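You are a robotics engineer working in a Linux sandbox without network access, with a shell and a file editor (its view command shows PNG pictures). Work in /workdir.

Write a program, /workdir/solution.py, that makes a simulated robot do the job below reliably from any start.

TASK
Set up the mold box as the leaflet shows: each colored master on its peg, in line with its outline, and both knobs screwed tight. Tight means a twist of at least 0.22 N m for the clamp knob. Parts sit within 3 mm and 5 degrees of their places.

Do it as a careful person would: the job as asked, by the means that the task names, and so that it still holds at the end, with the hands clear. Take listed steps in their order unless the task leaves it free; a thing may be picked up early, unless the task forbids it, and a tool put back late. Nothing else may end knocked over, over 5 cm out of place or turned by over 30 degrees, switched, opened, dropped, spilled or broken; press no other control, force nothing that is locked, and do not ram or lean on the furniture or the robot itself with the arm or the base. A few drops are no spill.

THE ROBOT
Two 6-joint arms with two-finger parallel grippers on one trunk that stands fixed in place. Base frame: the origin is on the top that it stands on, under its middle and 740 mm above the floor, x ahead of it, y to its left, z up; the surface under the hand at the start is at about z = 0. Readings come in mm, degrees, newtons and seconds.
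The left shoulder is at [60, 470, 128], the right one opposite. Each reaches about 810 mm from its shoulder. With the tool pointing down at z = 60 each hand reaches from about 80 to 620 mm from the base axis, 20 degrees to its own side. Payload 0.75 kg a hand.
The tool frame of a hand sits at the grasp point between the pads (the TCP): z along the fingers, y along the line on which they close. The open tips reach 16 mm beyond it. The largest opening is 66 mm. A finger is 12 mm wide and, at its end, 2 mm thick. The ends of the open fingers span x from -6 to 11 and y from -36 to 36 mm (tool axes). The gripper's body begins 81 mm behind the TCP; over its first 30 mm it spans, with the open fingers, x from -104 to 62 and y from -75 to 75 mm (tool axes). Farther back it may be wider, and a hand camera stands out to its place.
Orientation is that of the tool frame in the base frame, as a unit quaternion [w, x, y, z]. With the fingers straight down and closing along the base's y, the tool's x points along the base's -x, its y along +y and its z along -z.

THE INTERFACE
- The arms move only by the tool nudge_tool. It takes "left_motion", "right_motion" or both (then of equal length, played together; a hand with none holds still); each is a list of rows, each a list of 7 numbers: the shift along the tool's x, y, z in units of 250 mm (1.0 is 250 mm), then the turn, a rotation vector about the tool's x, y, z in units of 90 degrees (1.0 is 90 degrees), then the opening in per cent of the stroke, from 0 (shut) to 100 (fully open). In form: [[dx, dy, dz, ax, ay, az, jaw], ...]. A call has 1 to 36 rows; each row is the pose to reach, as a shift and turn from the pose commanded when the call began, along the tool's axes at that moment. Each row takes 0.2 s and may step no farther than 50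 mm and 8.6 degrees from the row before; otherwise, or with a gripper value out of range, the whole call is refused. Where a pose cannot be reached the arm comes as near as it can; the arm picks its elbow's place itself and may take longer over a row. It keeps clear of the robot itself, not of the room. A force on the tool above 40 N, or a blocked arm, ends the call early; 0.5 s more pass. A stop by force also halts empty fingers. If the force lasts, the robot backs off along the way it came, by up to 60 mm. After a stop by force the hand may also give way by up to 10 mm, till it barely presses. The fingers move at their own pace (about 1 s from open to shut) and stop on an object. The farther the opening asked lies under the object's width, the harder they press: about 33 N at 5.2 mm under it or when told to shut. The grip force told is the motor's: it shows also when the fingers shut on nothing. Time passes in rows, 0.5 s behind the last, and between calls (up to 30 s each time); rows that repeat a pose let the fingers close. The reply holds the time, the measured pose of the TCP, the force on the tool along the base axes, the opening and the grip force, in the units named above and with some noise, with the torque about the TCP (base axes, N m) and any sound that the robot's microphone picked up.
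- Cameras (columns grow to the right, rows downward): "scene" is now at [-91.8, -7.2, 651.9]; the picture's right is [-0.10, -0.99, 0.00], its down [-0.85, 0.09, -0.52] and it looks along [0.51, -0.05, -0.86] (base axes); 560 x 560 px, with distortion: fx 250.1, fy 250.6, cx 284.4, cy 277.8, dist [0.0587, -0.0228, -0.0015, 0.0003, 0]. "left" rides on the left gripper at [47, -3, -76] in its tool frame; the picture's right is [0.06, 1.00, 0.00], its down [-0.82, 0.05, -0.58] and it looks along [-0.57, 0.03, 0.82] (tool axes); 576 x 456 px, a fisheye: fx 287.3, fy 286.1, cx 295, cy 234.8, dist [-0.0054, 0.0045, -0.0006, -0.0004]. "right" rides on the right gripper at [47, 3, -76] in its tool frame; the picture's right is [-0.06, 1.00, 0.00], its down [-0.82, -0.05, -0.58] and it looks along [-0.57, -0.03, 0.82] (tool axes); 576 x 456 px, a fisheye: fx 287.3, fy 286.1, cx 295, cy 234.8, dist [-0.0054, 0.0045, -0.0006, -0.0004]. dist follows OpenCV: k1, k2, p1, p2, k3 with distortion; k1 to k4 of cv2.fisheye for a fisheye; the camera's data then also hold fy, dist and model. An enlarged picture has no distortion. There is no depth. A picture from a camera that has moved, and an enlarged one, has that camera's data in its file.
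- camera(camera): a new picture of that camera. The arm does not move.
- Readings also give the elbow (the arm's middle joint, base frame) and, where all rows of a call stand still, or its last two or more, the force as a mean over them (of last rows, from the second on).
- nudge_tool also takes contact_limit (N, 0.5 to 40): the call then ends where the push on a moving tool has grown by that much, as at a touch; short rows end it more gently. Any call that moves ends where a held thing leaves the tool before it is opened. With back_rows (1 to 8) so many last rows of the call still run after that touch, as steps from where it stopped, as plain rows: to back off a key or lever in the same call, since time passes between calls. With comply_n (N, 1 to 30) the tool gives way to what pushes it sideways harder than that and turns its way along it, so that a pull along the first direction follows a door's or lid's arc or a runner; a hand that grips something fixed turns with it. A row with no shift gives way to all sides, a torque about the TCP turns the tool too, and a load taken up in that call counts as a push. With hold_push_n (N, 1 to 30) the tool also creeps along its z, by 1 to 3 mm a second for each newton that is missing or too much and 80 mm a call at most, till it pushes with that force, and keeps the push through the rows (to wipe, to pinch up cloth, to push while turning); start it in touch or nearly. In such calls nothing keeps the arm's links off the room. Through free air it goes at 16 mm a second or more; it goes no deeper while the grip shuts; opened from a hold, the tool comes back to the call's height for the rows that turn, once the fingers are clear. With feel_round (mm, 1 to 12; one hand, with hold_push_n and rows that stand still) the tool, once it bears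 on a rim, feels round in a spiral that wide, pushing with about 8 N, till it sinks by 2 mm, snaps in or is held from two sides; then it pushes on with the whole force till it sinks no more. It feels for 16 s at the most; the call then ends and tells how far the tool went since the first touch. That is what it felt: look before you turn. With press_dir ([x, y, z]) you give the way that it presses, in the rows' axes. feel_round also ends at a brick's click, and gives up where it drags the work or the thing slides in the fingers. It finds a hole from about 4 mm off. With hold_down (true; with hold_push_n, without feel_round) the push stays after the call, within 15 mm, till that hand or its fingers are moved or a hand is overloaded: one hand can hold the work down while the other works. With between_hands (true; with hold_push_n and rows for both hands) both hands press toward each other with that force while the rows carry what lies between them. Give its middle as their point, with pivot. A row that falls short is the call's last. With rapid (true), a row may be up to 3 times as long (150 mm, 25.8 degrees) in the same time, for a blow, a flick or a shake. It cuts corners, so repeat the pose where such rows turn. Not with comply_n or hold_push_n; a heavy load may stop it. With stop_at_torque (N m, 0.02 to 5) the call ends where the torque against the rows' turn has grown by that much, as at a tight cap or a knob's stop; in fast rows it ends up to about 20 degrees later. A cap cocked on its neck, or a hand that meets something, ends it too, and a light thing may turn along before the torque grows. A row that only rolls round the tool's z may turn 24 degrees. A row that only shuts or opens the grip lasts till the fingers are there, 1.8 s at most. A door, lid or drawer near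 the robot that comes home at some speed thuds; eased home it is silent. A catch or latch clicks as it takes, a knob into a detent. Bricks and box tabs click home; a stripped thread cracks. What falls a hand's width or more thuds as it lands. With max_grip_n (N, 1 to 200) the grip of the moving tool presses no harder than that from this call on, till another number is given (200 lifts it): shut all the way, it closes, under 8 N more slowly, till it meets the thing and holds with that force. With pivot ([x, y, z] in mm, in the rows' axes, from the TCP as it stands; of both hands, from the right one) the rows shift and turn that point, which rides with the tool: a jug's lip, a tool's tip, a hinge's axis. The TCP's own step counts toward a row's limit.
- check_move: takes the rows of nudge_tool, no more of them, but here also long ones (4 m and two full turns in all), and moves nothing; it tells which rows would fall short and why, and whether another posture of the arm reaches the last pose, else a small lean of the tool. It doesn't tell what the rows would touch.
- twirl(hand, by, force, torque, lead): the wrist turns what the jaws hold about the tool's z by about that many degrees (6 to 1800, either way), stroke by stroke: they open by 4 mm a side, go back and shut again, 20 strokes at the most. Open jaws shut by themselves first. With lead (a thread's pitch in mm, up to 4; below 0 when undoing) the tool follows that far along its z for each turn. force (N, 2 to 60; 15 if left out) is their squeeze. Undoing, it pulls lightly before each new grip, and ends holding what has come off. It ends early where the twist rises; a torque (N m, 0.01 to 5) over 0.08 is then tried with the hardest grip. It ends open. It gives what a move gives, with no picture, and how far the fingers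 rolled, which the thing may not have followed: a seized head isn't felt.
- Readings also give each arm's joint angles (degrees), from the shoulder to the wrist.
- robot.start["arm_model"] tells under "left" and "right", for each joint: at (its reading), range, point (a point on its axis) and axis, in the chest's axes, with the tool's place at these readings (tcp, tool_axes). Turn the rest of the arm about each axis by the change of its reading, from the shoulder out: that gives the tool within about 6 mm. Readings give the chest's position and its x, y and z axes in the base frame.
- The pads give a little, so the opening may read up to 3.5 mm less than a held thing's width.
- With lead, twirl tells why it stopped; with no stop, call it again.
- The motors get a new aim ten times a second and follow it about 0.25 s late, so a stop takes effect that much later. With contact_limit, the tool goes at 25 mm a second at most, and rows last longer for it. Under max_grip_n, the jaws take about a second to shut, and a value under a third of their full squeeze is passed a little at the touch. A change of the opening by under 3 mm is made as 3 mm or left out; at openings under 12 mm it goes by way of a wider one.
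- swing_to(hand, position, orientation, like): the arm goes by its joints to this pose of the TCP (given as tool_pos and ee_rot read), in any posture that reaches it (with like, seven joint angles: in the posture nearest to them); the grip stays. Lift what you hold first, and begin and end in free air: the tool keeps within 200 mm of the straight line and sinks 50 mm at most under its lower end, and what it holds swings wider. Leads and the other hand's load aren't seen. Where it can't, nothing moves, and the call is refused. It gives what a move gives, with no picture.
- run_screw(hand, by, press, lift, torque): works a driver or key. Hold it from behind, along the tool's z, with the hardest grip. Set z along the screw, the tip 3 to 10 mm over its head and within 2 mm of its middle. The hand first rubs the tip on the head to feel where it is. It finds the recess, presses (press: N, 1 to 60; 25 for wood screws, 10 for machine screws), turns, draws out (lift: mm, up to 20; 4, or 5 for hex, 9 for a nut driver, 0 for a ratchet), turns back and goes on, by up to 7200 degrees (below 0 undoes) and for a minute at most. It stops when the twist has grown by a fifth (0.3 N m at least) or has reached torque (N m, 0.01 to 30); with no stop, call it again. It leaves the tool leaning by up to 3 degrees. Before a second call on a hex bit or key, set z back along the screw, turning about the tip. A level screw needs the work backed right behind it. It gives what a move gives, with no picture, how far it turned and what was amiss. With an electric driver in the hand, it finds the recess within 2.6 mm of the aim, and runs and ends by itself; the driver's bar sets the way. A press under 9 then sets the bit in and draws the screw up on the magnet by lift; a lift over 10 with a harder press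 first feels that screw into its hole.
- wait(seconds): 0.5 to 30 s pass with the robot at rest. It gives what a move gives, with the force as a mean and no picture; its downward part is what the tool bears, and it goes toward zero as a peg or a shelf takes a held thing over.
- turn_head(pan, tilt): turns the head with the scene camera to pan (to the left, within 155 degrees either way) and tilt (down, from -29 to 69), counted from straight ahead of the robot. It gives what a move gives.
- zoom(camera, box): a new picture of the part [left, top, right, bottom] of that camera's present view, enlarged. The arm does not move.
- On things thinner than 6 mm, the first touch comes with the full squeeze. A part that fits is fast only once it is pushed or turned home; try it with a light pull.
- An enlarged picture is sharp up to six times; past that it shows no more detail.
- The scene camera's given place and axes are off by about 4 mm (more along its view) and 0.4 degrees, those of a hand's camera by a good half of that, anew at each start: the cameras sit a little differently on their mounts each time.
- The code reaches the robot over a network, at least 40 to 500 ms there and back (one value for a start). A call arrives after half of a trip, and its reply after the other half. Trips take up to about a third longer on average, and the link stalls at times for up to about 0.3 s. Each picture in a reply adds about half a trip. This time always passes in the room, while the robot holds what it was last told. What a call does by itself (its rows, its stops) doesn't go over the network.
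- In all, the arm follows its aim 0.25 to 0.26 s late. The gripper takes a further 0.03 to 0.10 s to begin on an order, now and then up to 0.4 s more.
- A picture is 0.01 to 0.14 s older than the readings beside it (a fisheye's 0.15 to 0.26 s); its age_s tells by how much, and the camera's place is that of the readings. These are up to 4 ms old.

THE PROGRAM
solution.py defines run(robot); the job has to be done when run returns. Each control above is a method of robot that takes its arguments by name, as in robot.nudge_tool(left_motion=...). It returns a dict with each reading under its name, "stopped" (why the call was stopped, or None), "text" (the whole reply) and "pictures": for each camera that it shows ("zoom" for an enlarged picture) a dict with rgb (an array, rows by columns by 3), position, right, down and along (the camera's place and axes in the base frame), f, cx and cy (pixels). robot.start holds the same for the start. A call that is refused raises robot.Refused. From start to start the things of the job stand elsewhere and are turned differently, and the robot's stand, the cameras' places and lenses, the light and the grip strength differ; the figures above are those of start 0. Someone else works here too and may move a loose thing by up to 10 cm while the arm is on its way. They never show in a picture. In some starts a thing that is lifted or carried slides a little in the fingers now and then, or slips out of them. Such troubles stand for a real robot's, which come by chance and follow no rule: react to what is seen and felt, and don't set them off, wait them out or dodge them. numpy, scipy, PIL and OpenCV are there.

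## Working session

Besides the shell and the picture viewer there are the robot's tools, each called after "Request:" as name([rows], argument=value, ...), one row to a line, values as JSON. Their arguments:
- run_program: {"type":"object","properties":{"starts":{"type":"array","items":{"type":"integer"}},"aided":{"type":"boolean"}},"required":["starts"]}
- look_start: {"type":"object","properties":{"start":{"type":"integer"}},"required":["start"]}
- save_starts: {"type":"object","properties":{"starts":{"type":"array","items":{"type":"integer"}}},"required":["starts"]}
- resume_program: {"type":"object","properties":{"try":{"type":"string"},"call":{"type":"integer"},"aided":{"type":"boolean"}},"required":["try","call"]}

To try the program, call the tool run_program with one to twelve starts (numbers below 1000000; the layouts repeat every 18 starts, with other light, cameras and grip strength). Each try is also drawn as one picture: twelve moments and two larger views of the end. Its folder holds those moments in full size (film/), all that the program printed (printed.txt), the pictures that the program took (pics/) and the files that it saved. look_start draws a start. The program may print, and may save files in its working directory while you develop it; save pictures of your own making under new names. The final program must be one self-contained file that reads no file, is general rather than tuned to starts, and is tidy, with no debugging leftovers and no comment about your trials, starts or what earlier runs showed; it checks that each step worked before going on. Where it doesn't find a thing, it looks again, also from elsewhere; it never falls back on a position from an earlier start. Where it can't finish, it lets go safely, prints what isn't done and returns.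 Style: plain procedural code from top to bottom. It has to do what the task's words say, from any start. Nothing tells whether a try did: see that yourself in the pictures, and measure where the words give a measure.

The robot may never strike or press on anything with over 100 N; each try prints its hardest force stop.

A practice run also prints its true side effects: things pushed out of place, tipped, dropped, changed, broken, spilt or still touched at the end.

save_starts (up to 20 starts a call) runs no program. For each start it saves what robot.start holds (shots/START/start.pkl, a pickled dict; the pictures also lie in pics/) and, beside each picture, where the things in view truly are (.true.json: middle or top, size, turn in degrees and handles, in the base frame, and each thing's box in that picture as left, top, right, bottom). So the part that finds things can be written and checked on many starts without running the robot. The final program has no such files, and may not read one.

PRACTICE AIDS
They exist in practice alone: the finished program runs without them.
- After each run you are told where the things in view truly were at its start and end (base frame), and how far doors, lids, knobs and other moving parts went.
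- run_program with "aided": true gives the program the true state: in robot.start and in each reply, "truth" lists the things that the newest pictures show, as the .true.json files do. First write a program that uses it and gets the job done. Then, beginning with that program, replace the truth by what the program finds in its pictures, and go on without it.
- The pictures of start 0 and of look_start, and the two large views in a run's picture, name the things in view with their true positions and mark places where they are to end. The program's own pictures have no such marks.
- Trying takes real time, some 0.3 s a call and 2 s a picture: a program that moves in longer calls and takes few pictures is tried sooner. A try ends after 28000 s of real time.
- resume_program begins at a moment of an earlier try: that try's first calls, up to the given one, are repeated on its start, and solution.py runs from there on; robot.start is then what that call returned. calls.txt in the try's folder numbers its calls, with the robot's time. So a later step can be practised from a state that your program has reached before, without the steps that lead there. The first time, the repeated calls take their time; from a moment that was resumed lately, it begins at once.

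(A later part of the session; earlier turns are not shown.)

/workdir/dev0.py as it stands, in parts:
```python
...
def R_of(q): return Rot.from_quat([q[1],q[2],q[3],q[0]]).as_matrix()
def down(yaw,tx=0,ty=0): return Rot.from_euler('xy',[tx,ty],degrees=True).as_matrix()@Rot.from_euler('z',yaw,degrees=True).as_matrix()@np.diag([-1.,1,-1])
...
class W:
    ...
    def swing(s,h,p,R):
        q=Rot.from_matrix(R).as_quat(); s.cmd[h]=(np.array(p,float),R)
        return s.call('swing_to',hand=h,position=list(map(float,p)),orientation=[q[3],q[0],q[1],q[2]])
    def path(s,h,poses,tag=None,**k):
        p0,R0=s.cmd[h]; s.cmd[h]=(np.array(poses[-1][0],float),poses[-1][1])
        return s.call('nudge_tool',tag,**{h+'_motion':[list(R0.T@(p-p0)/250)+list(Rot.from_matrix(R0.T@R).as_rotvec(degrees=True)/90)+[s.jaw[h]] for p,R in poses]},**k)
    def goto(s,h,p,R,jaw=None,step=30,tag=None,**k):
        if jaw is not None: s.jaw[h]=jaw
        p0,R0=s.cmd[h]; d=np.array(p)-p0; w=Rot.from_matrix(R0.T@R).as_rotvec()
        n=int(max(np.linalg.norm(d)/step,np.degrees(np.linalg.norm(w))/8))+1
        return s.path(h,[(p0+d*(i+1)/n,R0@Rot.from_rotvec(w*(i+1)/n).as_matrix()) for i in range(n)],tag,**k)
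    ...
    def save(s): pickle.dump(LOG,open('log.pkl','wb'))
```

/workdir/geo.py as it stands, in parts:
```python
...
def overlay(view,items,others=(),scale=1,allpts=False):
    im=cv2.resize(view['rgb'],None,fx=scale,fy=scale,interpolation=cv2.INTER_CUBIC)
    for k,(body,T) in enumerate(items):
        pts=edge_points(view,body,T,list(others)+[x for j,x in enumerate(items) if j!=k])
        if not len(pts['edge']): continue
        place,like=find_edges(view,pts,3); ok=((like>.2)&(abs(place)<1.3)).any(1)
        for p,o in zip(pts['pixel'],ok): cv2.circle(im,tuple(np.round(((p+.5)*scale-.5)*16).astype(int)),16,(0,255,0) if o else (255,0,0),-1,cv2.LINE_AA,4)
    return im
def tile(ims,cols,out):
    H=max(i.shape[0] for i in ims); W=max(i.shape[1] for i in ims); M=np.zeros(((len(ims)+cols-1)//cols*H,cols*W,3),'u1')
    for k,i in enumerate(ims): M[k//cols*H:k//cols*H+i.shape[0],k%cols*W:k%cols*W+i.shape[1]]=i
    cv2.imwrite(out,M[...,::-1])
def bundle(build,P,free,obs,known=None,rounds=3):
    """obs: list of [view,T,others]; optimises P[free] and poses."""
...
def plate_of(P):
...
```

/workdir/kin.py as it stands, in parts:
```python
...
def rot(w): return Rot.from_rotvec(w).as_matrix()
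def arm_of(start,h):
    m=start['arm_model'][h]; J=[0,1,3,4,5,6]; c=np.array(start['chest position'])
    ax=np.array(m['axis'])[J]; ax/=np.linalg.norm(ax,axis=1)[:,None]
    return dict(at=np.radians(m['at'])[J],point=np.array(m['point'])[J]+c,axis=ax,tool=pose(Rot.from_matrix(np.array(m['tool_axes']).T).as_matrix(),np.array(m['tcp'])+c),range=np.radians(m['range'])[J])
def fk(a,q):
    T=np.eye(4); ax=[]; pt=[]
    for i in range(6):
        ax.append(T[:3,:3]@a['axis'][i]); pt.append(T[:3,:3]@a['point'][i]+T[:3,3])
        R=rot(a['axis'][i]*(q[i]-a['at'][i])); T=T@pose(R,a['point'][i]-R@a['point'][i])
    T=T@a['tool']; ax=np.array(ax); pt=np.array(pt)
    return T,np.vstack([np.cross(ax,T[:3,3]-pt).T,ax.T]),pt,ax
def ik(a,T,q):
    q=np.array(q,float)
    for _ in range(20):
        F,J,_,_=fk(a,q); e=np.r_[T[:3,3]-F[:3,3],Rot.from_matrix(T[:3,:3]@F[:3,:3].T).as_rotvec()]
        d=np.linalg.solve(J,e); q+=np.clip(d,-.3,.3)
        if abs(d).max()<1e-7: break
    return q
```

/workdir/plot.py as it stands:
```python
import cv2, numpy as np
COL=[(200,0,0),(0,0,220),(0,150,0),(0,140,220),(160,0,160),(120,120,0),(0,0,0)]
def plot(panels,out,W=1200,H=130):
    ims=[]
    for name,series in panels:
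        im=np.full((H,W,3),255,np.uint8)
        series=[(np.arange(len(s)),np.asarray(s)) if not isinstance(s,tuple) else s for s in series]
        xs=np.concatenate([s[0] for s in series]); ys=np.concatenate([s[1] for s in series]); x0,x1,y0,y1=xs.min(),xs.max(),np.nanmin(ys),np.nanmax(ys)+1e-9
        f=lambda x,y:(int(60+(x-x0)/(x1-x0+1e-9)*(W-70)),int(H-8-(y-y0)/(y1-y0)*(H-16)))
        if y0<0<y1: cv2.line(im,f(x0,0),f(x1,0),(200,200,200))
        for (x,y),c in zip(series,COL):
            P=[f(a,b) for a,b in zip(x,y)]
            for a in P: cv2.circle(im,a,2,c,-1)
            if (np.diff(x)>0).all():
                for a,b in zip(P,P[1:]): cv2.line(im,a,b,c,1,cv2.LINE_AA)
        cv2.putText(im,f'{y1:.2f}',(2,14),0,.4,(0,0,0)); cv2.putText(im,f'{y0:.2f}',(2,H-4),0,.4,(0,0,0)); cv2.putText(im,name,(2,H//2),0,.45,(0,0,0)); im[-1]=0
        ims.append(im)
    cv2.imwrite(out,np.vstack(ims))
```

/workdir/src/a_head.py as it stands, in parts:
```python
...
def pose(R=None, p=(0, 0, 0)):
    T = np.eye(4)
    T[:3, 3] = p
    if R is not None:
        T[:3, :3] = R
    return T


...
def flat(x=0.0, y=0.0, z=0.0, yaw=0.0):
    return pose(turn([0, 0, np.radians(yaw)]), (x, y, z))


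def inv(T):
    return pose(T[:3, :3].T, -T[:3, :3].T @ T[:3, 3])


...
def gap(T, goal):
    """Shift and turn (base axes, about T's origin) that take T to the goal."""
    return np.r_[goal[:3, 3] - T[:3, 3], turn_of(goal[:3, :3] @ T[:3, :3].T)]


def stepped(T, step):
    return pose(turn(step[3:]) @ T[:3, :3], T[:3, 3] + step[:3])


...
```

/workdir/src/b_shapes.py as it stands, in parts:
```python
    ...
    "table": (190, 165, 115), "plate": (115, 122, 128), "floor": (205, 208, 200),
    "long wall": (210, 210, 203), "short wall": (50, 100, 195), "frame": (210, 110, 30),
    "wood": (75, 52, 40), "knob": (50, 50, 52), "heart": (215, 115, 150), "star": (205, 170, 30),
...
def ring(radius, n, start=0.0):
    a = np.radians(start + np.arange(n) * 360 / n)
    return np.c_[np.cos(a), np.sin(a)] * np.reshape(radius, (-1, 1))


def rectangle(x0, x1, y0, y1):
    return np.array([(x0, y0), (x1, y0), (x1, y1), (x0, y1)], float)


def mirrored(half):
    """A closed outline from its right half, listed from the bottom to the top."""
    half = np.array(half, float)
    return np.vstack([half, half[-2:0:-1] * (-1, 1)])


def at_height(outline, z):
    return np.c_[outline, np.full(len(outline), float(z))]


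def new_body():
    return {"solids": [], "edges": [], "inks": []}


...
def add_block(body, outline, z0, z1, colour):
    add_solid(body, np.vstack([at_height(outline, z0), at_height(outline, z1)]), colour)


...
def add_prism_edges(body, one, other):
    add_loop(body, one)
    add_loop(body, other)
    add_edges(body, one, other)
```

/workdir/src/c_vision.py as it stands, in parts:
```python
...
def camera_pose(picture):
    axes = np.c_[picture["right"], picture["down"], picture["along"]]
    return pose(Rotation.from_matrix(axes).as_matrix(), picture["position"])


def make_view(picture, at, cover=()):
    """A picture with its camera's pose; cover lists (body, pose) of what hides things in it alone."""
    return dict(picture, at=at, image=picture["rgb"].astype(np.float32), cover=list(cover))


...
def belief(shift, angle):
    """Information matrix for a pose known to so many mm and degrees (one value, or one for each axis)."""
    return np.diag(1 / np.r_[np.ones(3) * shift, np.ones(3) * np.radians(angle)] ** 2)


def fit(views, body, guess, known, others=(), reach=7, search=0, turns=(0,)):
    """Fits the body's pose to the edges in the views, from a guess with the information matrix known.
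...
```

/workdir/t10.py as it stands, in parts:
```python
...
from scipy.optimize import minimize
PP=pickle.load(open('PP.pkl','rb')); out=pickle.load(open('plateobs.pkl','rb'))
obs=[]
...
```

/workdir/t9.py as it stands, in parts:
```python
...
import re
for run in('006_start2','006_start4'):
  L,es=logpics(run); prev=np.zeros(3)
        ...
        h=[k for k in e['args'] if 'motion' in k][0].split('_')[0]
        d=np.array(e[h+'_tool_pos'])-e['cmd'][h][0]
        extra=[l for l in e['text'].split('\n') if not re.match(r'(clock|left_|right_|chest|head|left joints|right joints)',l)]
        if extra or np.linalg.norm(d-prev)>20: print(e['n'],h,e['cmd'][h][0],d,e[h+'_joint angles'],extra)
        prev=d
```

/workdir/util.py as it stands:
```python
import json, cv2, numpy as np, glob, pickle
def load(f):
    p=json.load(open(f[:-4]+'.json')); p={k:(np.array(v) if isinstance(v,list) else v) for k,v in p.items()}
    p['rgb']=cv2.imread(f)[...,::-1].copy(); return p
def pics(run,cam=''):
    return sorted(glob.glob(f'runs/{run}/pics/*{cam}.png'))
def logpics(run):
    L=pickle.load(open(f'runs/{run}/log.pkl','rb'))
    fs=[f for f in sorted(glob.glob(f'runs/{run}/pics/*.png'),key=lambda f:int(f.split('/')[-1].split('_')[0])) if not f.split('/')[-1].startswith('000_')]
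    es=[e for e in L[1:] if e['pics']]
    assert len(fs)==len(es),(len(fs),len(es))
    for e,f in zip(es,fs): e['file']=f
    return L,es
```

View /workdir/pics/c.png

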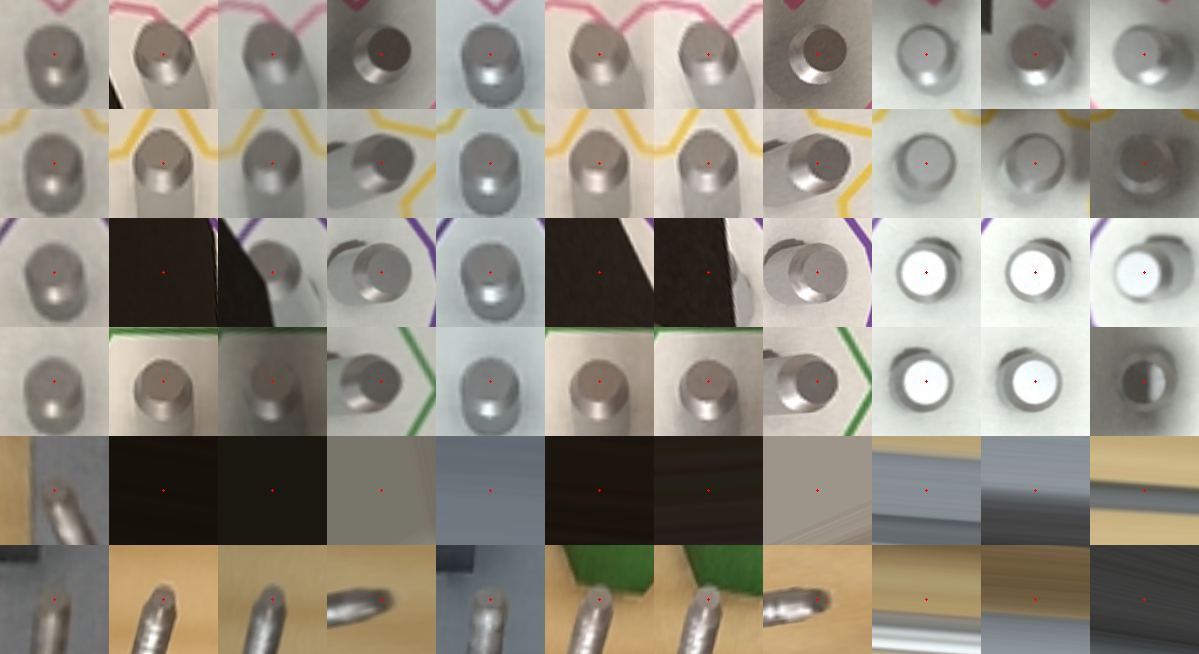

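```bash
cd /workdir; cat > t11.py <<'E'
from geo import *
import ast
def prism(o,h,name,pieces):
    b=new_body()
    for p in pieces: add_block(b,p,0,h,name)
    add_prism_edges(b,at_height(o,0),at_height(o,h)); return b
def fan(o,k):
    n=len(o); return [np.vstack([[(0,0)],o[np.arange(i,i+k+1)%n]]) for i in range(0,n,k)]
H=np.array([(0,-19.84),(9.01,-11.91),(16.24,-3.22),(19.42,5.91),(17.27,13.32),(11.07,16.69),(4.94,15.79),(0,11.16)])/1.05
D=np.array([(0,-16.37),(7.11,-14.8),(13.09,-9.41),(15.18,-2.0),(12.89,5.86),(0,22.41)])/1.05
def heart(P): h=H*(P['sx'],P['sy']); return prism(mirrored(h),P['h'],'heart',[h,h*(-1,1)])
def drop(P): o=mirrored(D*(P['sx'],P['sy'])); return prism(o,P['h'],'drop',[o])
def star(P): o=ring([P['r'],P['R']]*5,10,54); return prism(o,P['h'],'star',fan(o,2))
def hexagon(P): o=ring(P['R'],6); return prism(o,P['h'],'hexagon',[o])
def knob(P):
    o=ring([P['r0'],P['r1'],P['r2'],P['r3'],P['r2'],P['r1']]*7,42,P['ph']); return prism(o,P['h'],'knob',fan(o,6))
def wall(P,name):
    L,t,h,a,b,d=P['L'],P['t'],P['h'],P['a'],P['b'],P['d']; B=new_body()
    o=np.array([(L,0),(L,h),(b,h),(b,h-d),(a,h-d),(a,h)]); o=np.vstack([o,o[::-1]*(-1,1)])
    f=(lambda z:z) if name=='long wall' else (lambda z:h-z)
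    for x0,x1,z1 in((-L,-b,h),(-a,a,h),(b,L,h),(-L,L,h-d)): add_block(B,rectangle(x0,x1,-t,t),f(0),f(z1),name)
    add_prism_edges(B,*(np.c_[o[:,0],np.full(12,y),f(o[:,1])] for y in(-t,t))); return B
def frame(P):
    L,W,l,w,E,e,h=(P[k] for k in 'LWlwEeh'); B=new_body()
    for r in((-L,L,w,W),(-L,L,-W,-w),(l,L,-W,W),(-L,-l,-W,W),(l,E,-e,e),(-E,-l,-e,e)): add_block(B,rectangle(*r),0,h,'frame')
    o=np.array([(L,-W),(L,-e),(E,-e),(E,e),(L,e),(L,W)]); o=np.vstack([o,-o])
    for o in(o,rectangle(-l,l,-w,w)): add_prism_edges(B,at_height(o,0),at_height(o,h))
    return B
Ps={'heart':(heart,dict(sx=1.,sy=1.,h=18.),['sx','sy']),'drop':(drop,dict(sx=1.,sy=1.,h=18.),['sx','sy']),'star':(star,dict(R=20.86,r=11.55,h=18.),['r','h']),'hexagon':(hexagon,dict(R=18.5,h=18.),['h']),
 'knob':(knob,dict(r0=15.8,r1=16.1,r2=16.9,r3=17.3,ph=180/7,h=19.),['r0','r1','r2','r3']),
 'long wall':(lambda P:wall(P,'long wall'),dict(L=95.,t=4.,h=45.,a=70.,b=79.5,d=22.5),['t','h','a','b','d']),
 'short wall':(lambda P:wall(P,'short wall'),dict(L=75.,t=4.,h=45.,a=50.,b=59.5,d=22.5),['t','h','a','b','d']),
 'frame':(frame,dict(L=85.,W=64.5,l=70.,w=50.,E=119.5,e=16.,h=8.),list('LWlweh'))}
def rack():
    B=new_body()
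    for y in(-63,-21,21,63): add_block(B,rectangle(-40,40,y-10,y+10),0,18,'wood')
    add_block(B,rectangle(-40,40,-81,81),0,6,'wood'); return B
def rest():
    B=new_body()
    for x in(-56,56): add_block(B,rectangle(x-6,x+6,-68,68),0,14,'wood')
    add_block(B,rectangle(-56,56,-8,8),0,6,'wood'); return B
if __name__=='__main__':
  obs={k:[] for k in Ps}; ims=[]
  for run in('006_start2','006_start4'):
    L,es=logpics(run); th=L[0]['truth']; G0,po=pickle.load(open('plateobs.pkl','rb'))[run]
    for e in es:
        if e['tag'] in('plate','scene','leaflet'): continue
        p=load(e['file']); cam=e['args']['camera']; C=camera_pose(p)
        if cam!='scene':
            o=[o for o in po if o[0]['args']['camera']==cam][1]; r=o[0]['last']
            tool=lambda r:pose(Rotation.from_quat(np.roll(r[cam+'_ee_rot'],-1)).as_matrix(),r[cam+'_tool_pos'])
            T0=tool(r); true=G0@inv(o[1])@T0; q=lambda r:r[cam+'_joint angles'][0]*(1 if cam=='right' else -1)
            d=gap(T0,true); Z=flat(yaw=q(e['last'])-q(r))[:3,:3]; C=stepped(tool(e['last']),np.r_[Z@d[:3],Z@d[3:]])@inv(tool(e['last']))@C
        v=make_view(p,C)
        items=[]
        for t in th:
            n=t['name'].replace(' master','').replace('clamp ',''); T=flat(*t['centre'][:2],t['foot_top_z'][0],t['yaw'])
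            items.append((n,Ps[n][0](Ps[n][1]) if n in Ps else rack() if 'rack' in n else rest() if 'rest' in n else new_body(),T))
        for k,(n,B,T) in enumerate(items):
            if n in Ps and (n in e['tag'] or ('wall' in n and 'wall' in e['tag'])):
                oth=[(b,t) for j,(_,b,t) in enumerate(items) if j!=k]
                r=fit([v],B,T,belief(8,2),oth,search=14 if 'wall' in n else 20,turns=(-16,-8,0,8,16,24,32) if n=='knob' else (0,),reach=12); r=fit([v],B,r['at'],belief(8,3),oth)
                if r['share']>.35 and r['number']>40:
                    obs[n].append([v,r['at'],oth]); 
                    if e['name']=='zoom': print(n,e['file'][-12:],'%.2f'%r['share'],r['number'],gap(T,r['at'])*[1,1,1,57,57,57])
  for n,(f,P,free) in Ps.items():
    print(n,len(obs[n]),end=' ')
    if obs[n]:
        bundle(f,P,free,obs[n],rounds=4); z=[o for o in obs[n] if 'model' not in o[0]]
        if z: v,T,oth=z[-1]; ims.append(cv2.resize(overlay(v,[(f(P),T)],oth),None,fx=.75,fy=.75,interpolation=cv2.INTER_AREA))
  tile(ims,4,'pics/c.png')
E
python3 t11.py | sed 's/  */ /g'
```

```text
frame 005_zoom.png 0.71 280 [ 0.61 5.04 -11.48 0.62 0.26 0.57]
long wall 006_zoom.png 0.86 150 [-9.92 2.96 -3.33 -0.61 1.94 -0.02]
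short wall 006_zoom.png 0.93 126 [ -3.14 7.21 -11.23 -0.01 0.2 0.5 ]
long wall 006_zoom.png 0.88 132 [-8.43 4.84 -5.71 -0.3 1.69 0. ]
short wall 006_zoom.png 0.96 121 [-3.92 6.3 -9.61 -0.32 0.43 0.32]
heart 076_zoom.png 0.44 99 [ 1.33 7.72 -3.22 -0.13 0.81 0.53]
heart 081_zoom.png 0.44 119 [-2.03 6.65 -2.85 -1.16 -0.58 0.93]
star 088_zoom.png 0.63 160 [ 2.76 8.53 -2.76 -0.31 0.03 0.72]
star 094_zoom.png 0.45 130 [-0.85 8.07 -2.42 -0.94 -0.38 0.48]
drop 101_zoom.png 0.48 105 [ 0.59 13.41 -3.42 -1.53 1.46 0.44]
drop 106_zoom.png 0.54 120 [-2.48 12.36 -3.13 -0.26 -0.08 0.52]
hexagon 113_zoom.png 0.36 47 [ 7.94 12.77 0.01 0.95 -1.41 0.24]
frame 128_zoom.png 0.47 178 [ 5.07 7.14 -5.98 -0.73 -0.56 -0.01]
knob 202_zoom.png 0.48 87 [ -2.43 -3.08 -0.74 -0.07 -0.65 -12.53]
knob 206_zoom.png 0.48 103 [ -6.25 -5.36 -0.22 -0.61 -0.18 -12.56]
knob 213_zoom.png 0.52 89 [ 2.05 8.51 -3.39 0.65 0.18 -12.35]
knob 217_zoom.png 0.45 96 [ -2.04 6.23 -2.94 -0.72 0.5 -12.69]
long wall 227_zoom.png 0.51 131 [-2.42 4.67 2.97 1.03 0.6 0.63]
short wall 227_zoom.png 0.62 106 [-1.81 3.69 3.37 0.98 -0.33 0.73]
long wall 227_zoom.png 0.89 152 [-0.78 4.89 2.66 0.43 -0.67 0.14]
short wall 227_zoom.png 0.84 128 [-0.11 3.97 3.06 0.55 -1.69 0.86]
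frame 005_zoom.png 0.61 409 [ 3.05 1.28 -1.08 0.37 -0.28 0.08]
long wall 007_zoom.png 0.77 151 [-0.18 0.45 -1.46 -0.95 0.16 0.01]
short wall 007_zoom.png 0.90 165 [ 3.59 3.06 -5.6 0.05 -0.6 0.65]
long wall 007_zoom.png 0.83 171 [-1.1 -0.23 -0.19 -1.51 -0.23 -0.72]
short wall 007_zoom.png 0.92 150 [ 4.76 3.62 -5.79 0.26 -1.18 0.74]
heart 075_zoom.png 0.47 104 [ 5.41 2.3 1.01 -0.73 -0. 0.46]
heart 080_zoom.png 0.68 182 [10.23 2.71 1.64 -0.21 -1.05 0.55]
star 088_zoom.png 0.42 105 [ 5.72 -0.5 -2.3 0.04 1.43 0.34]
star 093_zoom.png 0.51 158 [11.51 -1.06 -2.58 -0.39 -1.46 0.13]
drop 101_zoom.png 0.44 97 [ 4.28 3.99 -0.66 -0.05 0.24 1.36]
drop 106_zoom.png 0.58 146 [ 8.29 3.92 0.98 -1.83 -0.43 1.38]
hexagon 113_zoom.png 0.46 107 [ 3.67 1.62 -0.34 -2.26 0.68 -0.63]
hexagon 118_zoom.png 0.53 134 [ 8.63 1.88 -0.42 -1.11 0.32 0.45]
frame 128_zoom.png 0.43 238 [10.41 2.36 1.73 0.4 -0.53 -0.29]
knob 201_zoom.png 0.43 74 [ 6.16 1.08 -1.76 0.03 -2.89 -11.96]
knob 206_zoom.png 0.38 81 [ 6.79 -0.75 -2.71 2.42 -0.16 -13.45]
short wall 227_zoom.png 0.69 125 [ 4.99 0.86 -0. -0.49 -0.3 0.81]
long wall 227_zoom.png 0.82 140 [ 5.43 2.32 -0.2 0.14 -0.56 1.46]
short wall 227_zoom.png 0.80 128 [ 5.96 1.58 0.16 0.07 -1.36 1.08]
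heart 6 rms px 0.36 sx=0.96(0.02) sy=0.96(0.02)
drop 5 rms px 0.46 sx=0.97(0.02) sy=0.97(0.02)
star 7 rms px 0.36 r=11.48(0.03) h=18.85(0.22)
hexagon 3 rms px 0.23 h=18.69(0.54)
knob 8 rms px 0.31 r0=16.65(0.39) r1=17.12(0.40) r2=18.02(0.42) r3=18.53(0.44)
long wall 23 rms px 0.24 t=4.07(0.02) h=48.55(0.54) a=69.79(0.10) b=78.96(0.11) d=23.14(0.20)
short wall 23 rms px 0.15 t=4.00(0.02) h=44.99(0.34) a=49.94(0.12) b=59.40(0.14) d=23.00(0.41)
frame 12 rms px 0.19 L=84.33(0.07) W=64.36(0.11) l=70.44(0.08) w=50.41(0.10) e=15.97(0.06) h=7.21(0.12)
```

View /workdir/pics/c.png

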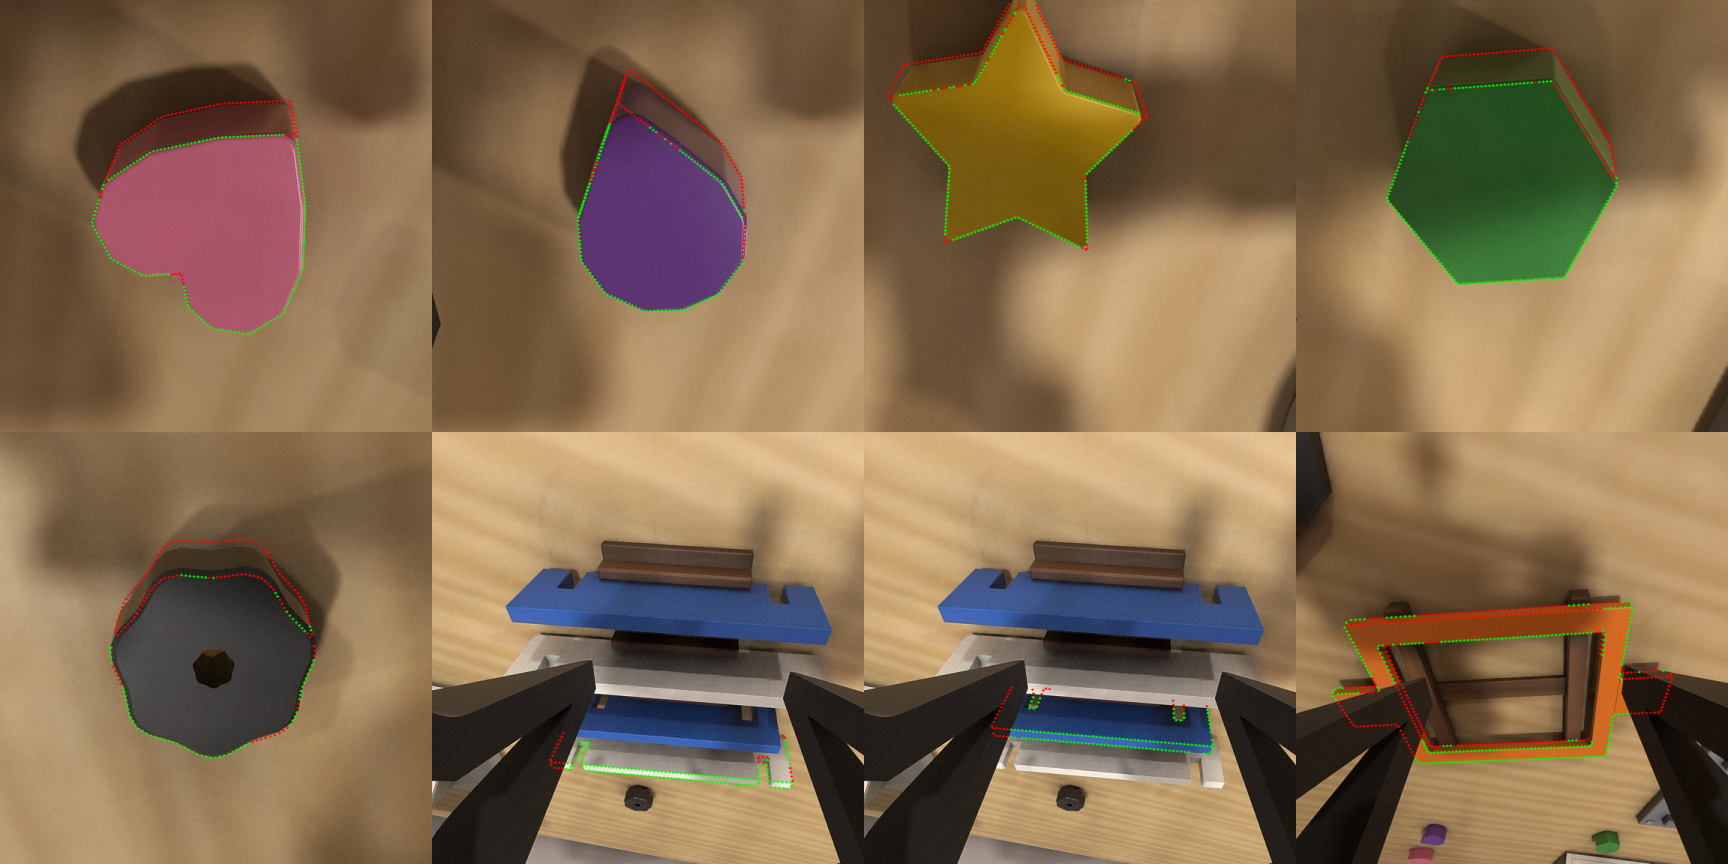

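```bash
cd /workdir; cat > t12.py <<'E'
from geo import *
import kin
from plot import plot
PP=pickle.load(open('PP.pkl','rb')); B=plate_of(PP)
L,es=logpics('005_start0'); a=kin.arm_of(L[0],'right'); G=None; Q=[];D=[];X=[]
for e in es:
    if e['name']!='camera': continue
    p=load(e['file']); v=make_view(p,camera_pose(p))
    if G is None: G=fit([v],B,flat(233,-5,-3,-89.5),belief(15,5),search=8,reach=12)['at']
    r=fit([v],B,G,belief(15,5)); l=e['last']
    tool=pose(Rotation.from_quat(np.roll(l['right_ee_rot'],-1)).as_matrix(),l['right_tool_pos']); q0=np.radians(l['right_joint angles'])[[0,1,3,4,5,6]]
    q=kin.ik(a,tool,q0); true=G@inv(r['at'])@tool; Q.append(q); D.append(kin.ik(a,true,q0)-q); X.append(gap(tool,true)[:3])
Q,D=np.degrees([Q,D]); X=np.array(X)
plot([(f'q{j}',[(Q[:,j]-Q[0,j])/10,D[:,j]]) for j in range(6)]+[('xyz',list(X.T))],'pics/p.png',H=110,W=900)
E
python3 t12.py; cat kin.py dev0.py - > solution.py <<'E'
def run(robot):
    w=W(robot); rng=np.random.default_rng(1); h='right'; a=arm_of(robot.start,h)
    w.swing('left',[300,400,240],down(0)); w.swing('right',[300,-400,240],down(0))
    p=np.array([250.,0,110]); R=down(0)
    w.goto(h,[250,0,200],R); r=w.goto(h,p,R)
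    q0=ik(a,pose(R,p),np.radians(r[h+'_joint angles'])[[0,1,3,4,5,6]])
    d=np.radians([.32,.8,.65,.3,.3,.4])
    def go(qs,tag):
        Ts=[fk(a,q)[0] for q in qs]; w.path(h,[(T[:3,3],T[:3,:3]) for T in Ts],tag)
    for name,seq in (('d2',[(-1)**i*A for i,A in enumerate(np.linspace(2.2,.6,12))]),('d4',[(-1)**(i//2)*A for i,A in enumerate(np.linspace(1.7,.6,16))]),('d2s',[(-1)**i*A for i,A in enumerate(np.linspace(1.6,.9,20))]),('d2big',[(-1)**i*A for i,A in enumerate(np.linspace(3.5,.8,16))])):
        for k in range(12):
            q=ik(a,pose(R,p+rng.uniform(-4,4,3)),q0)
            go([q+d*np.array([1,1,-1,1,1,1])*A for A in seq]+[q],name)
    for A in (1.0,1.3,1.6,2.0,2.5):
        go([q0+d*(-1)**i*B for i,B in enumerate(np.linspace(2.5,.6,12))]+[q0],'centre')
        for s in(1,1,1,-1,-1,-1): go([q0+d*A*s,q0],f'pulse{A*s}')
    w.save()
E
```

```text
(no output)
```

View /workdir/pics/p.png

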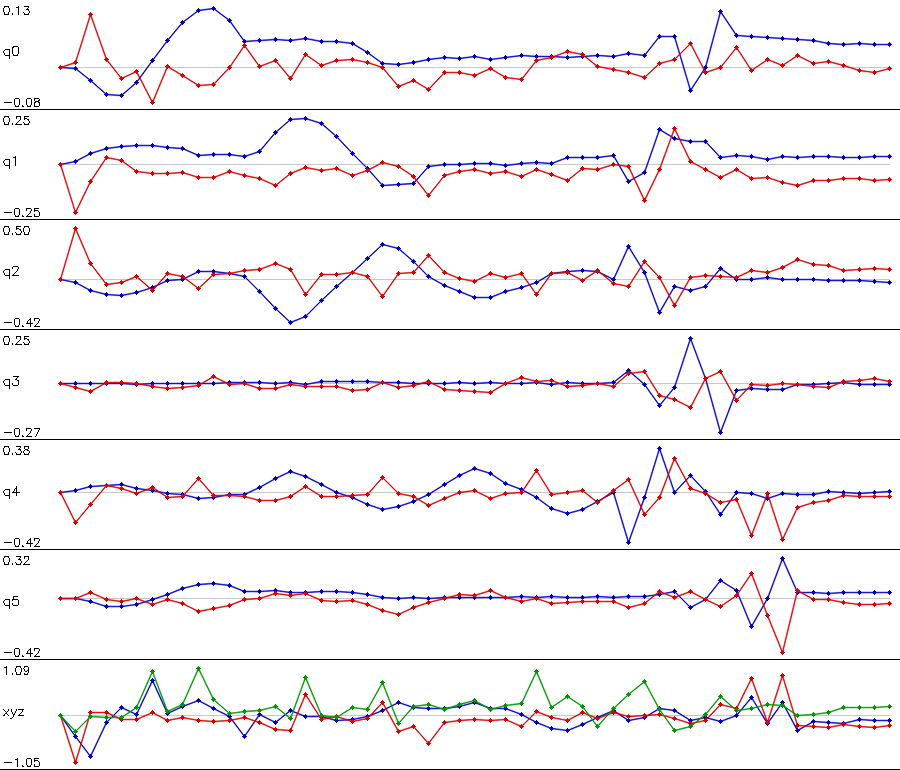

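Request:
run_program(starts=[0])

```text
start 0: the program crashed; ended at 201 s after 53 calls; force stops 0; side effects: none; picture: runs/007_start0/film.png
truly, at the start (base frame, mm): heart master middle [7.0, -194.0, 9.0], turned 49.0 degrees; star master middle [546.0, -288.0, 9.0], turned -133.0 degrees; drop master middle [51.0, -95.0, 9.0], turned 44.0 degrees; hexagon master middle [526.0, -353.0, 9.0], turned -165.0 degrees; long wall middle [240.0, 267.0, 29.0], turned -89.0 degrees; short wall middle [198.0, 266.0, 29.0], turned -89.0 degrees; long wall middle [324.0, 268.0, 29.0], turned -89.0 degrees; short wall middle [282.0, 267.0, 29.0], turned -89.0 degrees; clamp frame middle [239.0, -306.0, 18.0], turned -95.0 degrees; clamp knob middle [84.0, 304.0, 10.0], turned 170.0 degrees; clamp knob middle [410.0, 237.0, 10.0], turned -169.0 degrees; wall rack middle [261.0, 267.0, 9.0], turned -89.0 degrees; leaflet middle [573.0, 82.0, 133.0], turned -97.0 degrees; frame rest middle [239.0, -306.0, 7.0], turned -95.0 degrees
truly, at the end (base frame, mm): heart master middle [7.0, -194.0, 9.0], turned 49.0 degrees; star master middle [546.0, -288.0, 9.0], turned -133.0 degrees; drop master middle [51.0, -95.0, 9.0], turned 44.0 degrees; hexagon master middle [526.0, -353.0, 9.0], turned -165.0 degrees; long wall middle [240.0, 267.0, 29.0], turned -89.0 degrees; short wall middle [198.0, 266.0, 29.0], turned -89.0 degrees; long wall middle [324.0, 268.0, 29.0], turned -89.0 degrees; short wall middle [282.0, 267.0, 29.0], turned -89.0 degrees; clamp frame middle [239.0, -306.0, 18.0], turned -95.0 degrees; clamp knob middle [84.0, 304.0, 10.0], turned 170.0 degrees; clamp knob middle [410.0, 237.0, 10.0], turned -169.0 degrees; wall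 rack middle [261.0, 267.0, 9.0], turned -89.0 degrees; frame rest middle [239.0, -306.0, 7.0], turned -95.0 degrees; leaflet middle [573.0, 82.0, 133.0], turned -97.0 degrees
Traceback (most recent call last):
  File "solution.py", line 72, in run
    go([q0+d*(-1)**i*B for i,B in enumerate(np.linspace(2.5,.6,12))]+[q0],'centre')
    ~~^^^^^^^^^^^^^^^^^^^^^^^^^^^^^^^^^^^^^^^^^^^^^^^^^^^^^^^^^^^^^^^^^^^^^^^^^^^^^
  File "solution.py", line 66, in go
    Ts=[fk(a,q)[0] for q in qs]; w.path(h,[(T[:3,3],T[:3,:3]) for T in Ts],tag)
                                 ~~~~~~^^^^^^^^^^^^^^^^^^^^^^^^^^^^^^^^^^^^^^^^
  File "solution.py", line 49, in path
    return s.call('nudge_tool',tag,**{h+'_motion':[list(R0.T@(p-p0)/250)+list(Rot.from_matrix(R0.T@R).as_rotvec(degrees=True)/90)+[s.jaw[h]] for p,R in poses]},**k)
           ~~~~~~^^^^^^^^^^^^^^^^^^^^^^^^^^^^^^^^^^^^^^^^^^^^^^^^^^^^^^^^^^^^^^^^^^^^^^^^^^^^^^^^^^^^^^^^^^^^^^^^^^^^^^^^^^^^^^^^^^^^^^^^^^^^^^^^^^^^^^^^^^^^^^^^^^^
  File "solution.py", line 36, in call
    r=getattr(s.robot,name)(**k); s.n+=1
Refused: row 2 steps farther than a row can; nothing moved
```

```bash
cd /workdir; cat >> dev0.py <<'E'
def run(robot):
    w=W(robot)
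    try: main(w,robot)
    finally: w.save()
E
cat kin.py dev0.py - > solution.py <<'E'
def main(w,robot):
    rng=np.random.default_rng(1); h='right'; a=arm_of(robot.start,h)
    w.swing('left',[300,400,240],down(0)); w.swing('right',[300,-400,240],down(0))
    p=np.array([250.,0,110]); R=down(0)
    w.goto(h,[250,0,200],R); r=w.goto(h,p,R)
    q0=ik(a,pose(R,p),np.radians(r[h+'_joint angles'])[[0,1,3,4,5,6]])
    d=np.radians([.32,.8,-.65,.3,.3,.4])
    def go(qs,tag):
        Ts=[fk(a,q)[0] for q in qs]; w.path(h,[(T[:3,3],T[:3,:3]) for T in Ts],tag)
    for name,seq in (('d2',[(-1)**i*A for i,A in enumerate(np.linspace(2.2,.6,12))]),('d4',[(-1)**(i//2)*A for i,A in enumerate(np.linspace(1.7,.6,16))]),('d2s',[(-1)**i*A for i,A in enumerate(np.linspace(1.6,.9,20))]),('d2big',[(-1)**i*A for i,A in enumerate(np.linspace(3.5,.8,16))])):
        for k in range(10):
            q=ik(a,pose(R,p+rng.uniform(-4,4,3)),q0)
            go([q+d*A for A in seq]+[q],name)
    for A in (1.0,1.4,1.8,2.4):
        go([q0+d*(-1)**i*B for i,B in enumerate(np.linspace(3,.6,12))]+[q0],'centre')
        for s in(1,1,1,-1,-1,-1): go([q0+d*A*s,q0],f'pulse{A*s}')
E
cat > t13.py <<'E'
from util import *
from kin import *
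from dev0 import R_of
import sys
np.set_printoptions(precision=2,suppress=True,linewidth=200)
L=pickle.load(open(f'runs/{sys.argv[1]}/log.pkl','rb'))
a=arm_of(L[0],'right'); G={}
for e in L[1:]:
    if e['tag']:
        p,R=e['cmd']['right']; r=e['last']; q0=np.radians(r['right_joint angles'])[[0,1,3,4,5,6]]
        q=ik(a,pose(R_of(r['right_ee_rot']),r['right_tool_pos']),q0); c=ik(a,pose(R,p),q0)
        x=np.r_[np.degrees(q-c),np.array(r['right_tool_pos'])-p]
        if e['tag'][0]=='d': G.setdefault(e['tag'],[]).append(x)
        else: print(e['tag'],x)
for k,v in G.items(): print(k,np.mean(v,0),np.std(v,0))
E
```

```text
(no output)
```

Request:
run_program(starts=[0])

```text
start 0: the program ran to its end; ended at 207 s after 72 calls; force stops 0; side effects: none; picture: runs/008_start0/film.png
truly, at the start (base frame, mm): heart master middle [7.0, -194.0, 9.0], turned 49.0 degrees; star master middle [546.0, -288.0, 9.0], turned -133.0 degrees; drop master middle [51.0, -95.0, 9.0], turned 44.0 degrees; hexagon master middle [526.0, -353.0, 9.0], turned -165.0 degrees; long wall middle [240.0, 267.0, 29.0], turned -89.0 degrees; short wall middle [198.0, 266.0, 29.0], turned -89.0 degrees; long wall middle [324.0, 268.0, 29.0], turned -89.0 degrees; short wall middle [282.0, 267.0, 29.0], turned -89.0 degrees; clamp frame middle [239.0, -306.0, 18.0], turned -95.0 degrees; clamp knob middle [84.0, 304.0, 10.0], turned 170.0 degrees; clamp knob middle [410.0, 237.0, 10.0], turned -169.0 degrees; wall rack middle [261.0, 267.0, 9.0], turned -89.0 degrees; leaflet middle [573.0, 82.0, 133.0], turned -97.0 degrees; frame rest middle [239.0, -306.0, 7.0], turned -95.0 degrees
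truly, at the end (base frame, mm): heart master middle [7.0, -194.0, 9.0], turned 49.0 degrees; star master middle [546.0, -288.0, 9.0], turned -133.0 degrees; drop master middle [51.0, -95.0, 9.0], turned 44.0 degrees; hexagon master middle [526.0, -353.0, 9.0], turned -165.0 degrees; long wall middle [240.0, 267.0, 29.0], turned -89.0 degrees; short wall middle [198.0, 266.0, 29.0], turned -89.0 degrees; long wall middle [324.0, 268.0, 29.0], turned -89.0 degrees; short wall middle [282.0, 267.0, 29.0], turned -89.0 degrees; clamp frame middle [239.0, -306.0, 18.0], turned -95.0 degrees; clamp knob middle [84.0, 304.0, 10.0], turned 170.0 degrees; clamp knob middle [410.0, 237.0, 10.0], turned -169.0 degrees; wall rack middle [261.0, 267.0, 9.0], turned -89.0 degrees; frame rest middle [239.0, -306.0, 7.0], turned -95.0 degrees; leaflet middle [573.0, 82.0, 133.0], turned -97.0 degrees
```

```bash
cd /workdir; python3 t13.py 008_start0 | sed 's/  */ /g'
```

```text
centre [ 0.15 1.03 0.73 -0.07 -0.06 0.05 -2.3 -2.7 -12.8 ]
pulse1.0 [ 0.16 1.11 0.53 0.04 0.1 0.04 -2.6 -2.3 -12.5 ]
pulse1.0 [ 0.11 1.12 0.53 0.15 0.14 -0.02 -2.6 -2.4 -12.6 ]
pulse1.0 [ 0.12 1.14 0.49 0.15 0.15 -0.02 -2.6 -2.3 -12.6 ]
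pulse-1.0 [ 0.12 1.13 0.96 0.04 -0.34 0. -2.4 -2.7 -14.9 ]
pulse-1.0 [ 0.09 1.17 0.95 0.02 -0. 0.09 -2.5 -3.9 -15.1 ]
pulse-1.0 [ 0.07 1.07 0.78 -0.16 0.07 -0.02 -1.6 -3.7 -13.4 ]
centre [ 0.1 1.22 0.57 -0.07 -0.09 0.11 -1.6 -2.2 -13.7 ]
pulse1.4 [ 0.08 1.32 0.29 0.32 0.37 0.03 -2.8 -2.2 -13.1 ]
pulse1.4 [ 0.08 1.23 0.51 0.02 -0.25 0.08 -1.4 -1.4 -13.5 ]
pulse1.4 [ 0.09 1.37 0.14 0.15 0.28 0.07 -2. -1.5 -12.8 ]
pulse-1.4 [ 0.05 1.24 0.78 -0.07 -0.32 0.06 -1.2 -2.5 -15. ]
pulse-1.4 [ 0.02 1.24 0.88 -0.2 -0.1 -0.06 -1. -3.9 -15.4 ]
pulse-1.4 [ 0.01 1.2 0.88 -0.2 -0.06 -0.07 -1. -4. -15.1 ]
centre [ -0.05 1.23 0.46 -0.07 0.02 -0.04 -0.3 -2.6 -13.2 ]
pulse1.8 [ 0.15 1.42 0.32 0.21 0.19 0. -2.9 -1.7 -14.2 ]
pulse1.8 [ 0.16 1.61 0.13 0.11 0.15 0.14 -2.3 -1. -14.9 ]
pulse1.8 [ 0.16 1.61 0.28 0.32 0.08 0.12 -3.2 -1.1 -15.7 ]
pulse-1.8 [ -0.12 0.9 1.05 -0.16 -0.03 0.02 -0.3 -5. -13.3 ]
pulse-1.8 [ -0.15 0.83 1.02 -0.12 -0.04 -0.25 -0.1 -4.9 -12.5 ]
pulse-1.8 [ -0.11 0.79 1.06 -0.2 -0.44 -0.19 0.3 -3.7 -12.4 ]
centre [ 0.13 1.38 0.47 0.06 0.15 0.12 -2.4 -2.4 -14.6 ]
pulse2.4 [ 0.31 1.52 0.46 0.37 -0.11 0.26 -4.6 -0.6 -15.8 ]
pulse2.4 [ 0.34 1.68 0.34 0.11 -0.13 0.43 -3.8 -0.4 -16.6 ]
pulse2.4 [ 0.39 1.94 -0.17 0.07 0.23 0.5 -3.8 0.5 -16.3 ]
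pulse-2.4 [ -0.08 0.75 0.93 -0.14 -0.13 -0.29 -0.3 -4. -11.4 ]
pulse-2.4 [ -0.16 0.77 0.93 -0.12 0.11 -0.25 -0.1 -5. -11.5 ]
pulse-2.4 [ -0.3 0.66 1.09 -0.29 -0.13 -0.25 1.7 -5.5 -11.4 ]
d2 [ 0.03 1.38 0.57 -0.05 -0.05 0.02 -1.16 -2.62 -15.14] [0.04 0.22 0.18 0.08 0.15 0.08 0.3 0.78 1.53]
d4 [ 0.04 1.29 0.6 -0.06 -0.06 0. -1.23 -2.6 -14.46] [0.04 0.11 0.14 0.11 0.16 0.1 0.49 0.59 0.93]
d2s [ 0.05 1.27 0.64 -0.01 -0.05 -0.01 -1.51 -2.75 -14.46] [0.03 0.16 0.15 0.06 0.22 0.11 0.49 0.6 1.59]
d2big [ 0.03 1.3 0.56 -0. -0.15 0.03 -1.2 -2.19 -14.36] [0.1 0.2 0.19 0.1 0.16 0.13 0.84 0.59 1.67]
```

```bash
cd /workdir; cat > t14.py <<'E'
from util import *
from kin import *
from dev0 import R_of
np.set_printoptions(precision=2,suppress=True,linewidth=200)
for run in('006_start2','006_start4'):
  L=pickle.load(open(f'runs/{run}/log.pkl','rb'))
  for h in('right','left'):
    a=arm_of(L[0],h); D=[]; prev=None
    for i,e in enumerate(L[1:],1):
        if e['name']=='nudge_tool' and h+'_motion' in e['args']:
            if 'out of reach' in e['text']: break
            r=L[i+1]['last'] if i+1<len(L) and L[i+1]['name']=='wait' else None
            p,R=e['cmd'][h]; q0=np.radians(e[h+'_joint angles'])[[0,1,3,4,5,6]]; c=ik(a,pose(R,p),q0)
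            rows=e['args'][h+'_motion']
            if r and len(rows)>1:
                pp,RR=L[i-1]['cmd'][h]; w=np.array(rows[-2]); c0=ik(a,pose(RR,pp)@pose(rot(w[3:6]*np.pi/2),w[:3]*250),c)
                q=ik(a,pose(R_of(r[h+'_ee_rot']),r[h+'_tool_pos']),q0); F,J,pt,ax=fk(a,q)
                m=[(pt[2]*.7+pt[1]*.3,.8),(pt[3],.6),(pt[5]*.5+F[:3,3]*.5,1.)]
                tau=np.array([sum(np.cross(cc-pt[j],[0,0,-w*9.81e-3])@ax[j] for k,(cc,w) in enumerate(m) if j<=[1,3,4][k]) for j in range(6)])
                D.append((np.degrees(q-c),tau,np.tanh(np.degrees(c-c0)/.3)))
    D=np.array(D); s=f'{run} {h} {len(D)}'
    for j in range(6):
        A=np.c_[D[:,1,j] if j in(1,2,4) else 0*D[:,1,j],D[:,2,j]]; x=np.linalg.lstsq(A,D[:,0,j],rcond=None)[0]; s+=f' | {x} {np.std(D[:,0,j]-A@x):.2f}'
    print(s, D[:,1,1].min().round(1),D[:,1,1].max().round(1))
E
python3 t14.py | sed 's/  */ /g'
```

```text
006_start2 right 18 | [ 0. -0.18] 0.11 | [ 0.13 -0.79] 0.46 | [ 0.2 -0.73] 0.95 | [ 0. -0.19] 0.13 | [ 1.38 -0.3 ] 0.55 | [ 0. -0.22] 0.11 4.0 9.8
006_start2 left 24 | [ 0. -0.2] 0.12 | [ 0.14 -0.66] 0.39 | [ 0.15 -0.56] 0.57 | [ 0. -0.13] 0.11 | [ 0.36 -0.19] 0.32 | [ 0. -0.31] 0.21 3.1 9.8
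006_start4 right 28 | [ 0. -0.35] 0.19 | [ 0.12 -0.56] 0.33 | [ 0.15 -0.52] 0.42 | [ 0. -0.21] 0.09 | [-0.43 -0.11] 0.24 | [ 0. -0.4] 0.21 2.1 9.8
006_start4 left 24 | [ 0. -0.2] 0.19 | [ 0.11 -0.53] 0.36 | [ 0.17 -0.4 ] 0.49 | [ 0. -0.07] 0.11 | [ 0.09 -0.04] 0.31 | [ 0. -0.31] 0.24 2.8 9.8
```

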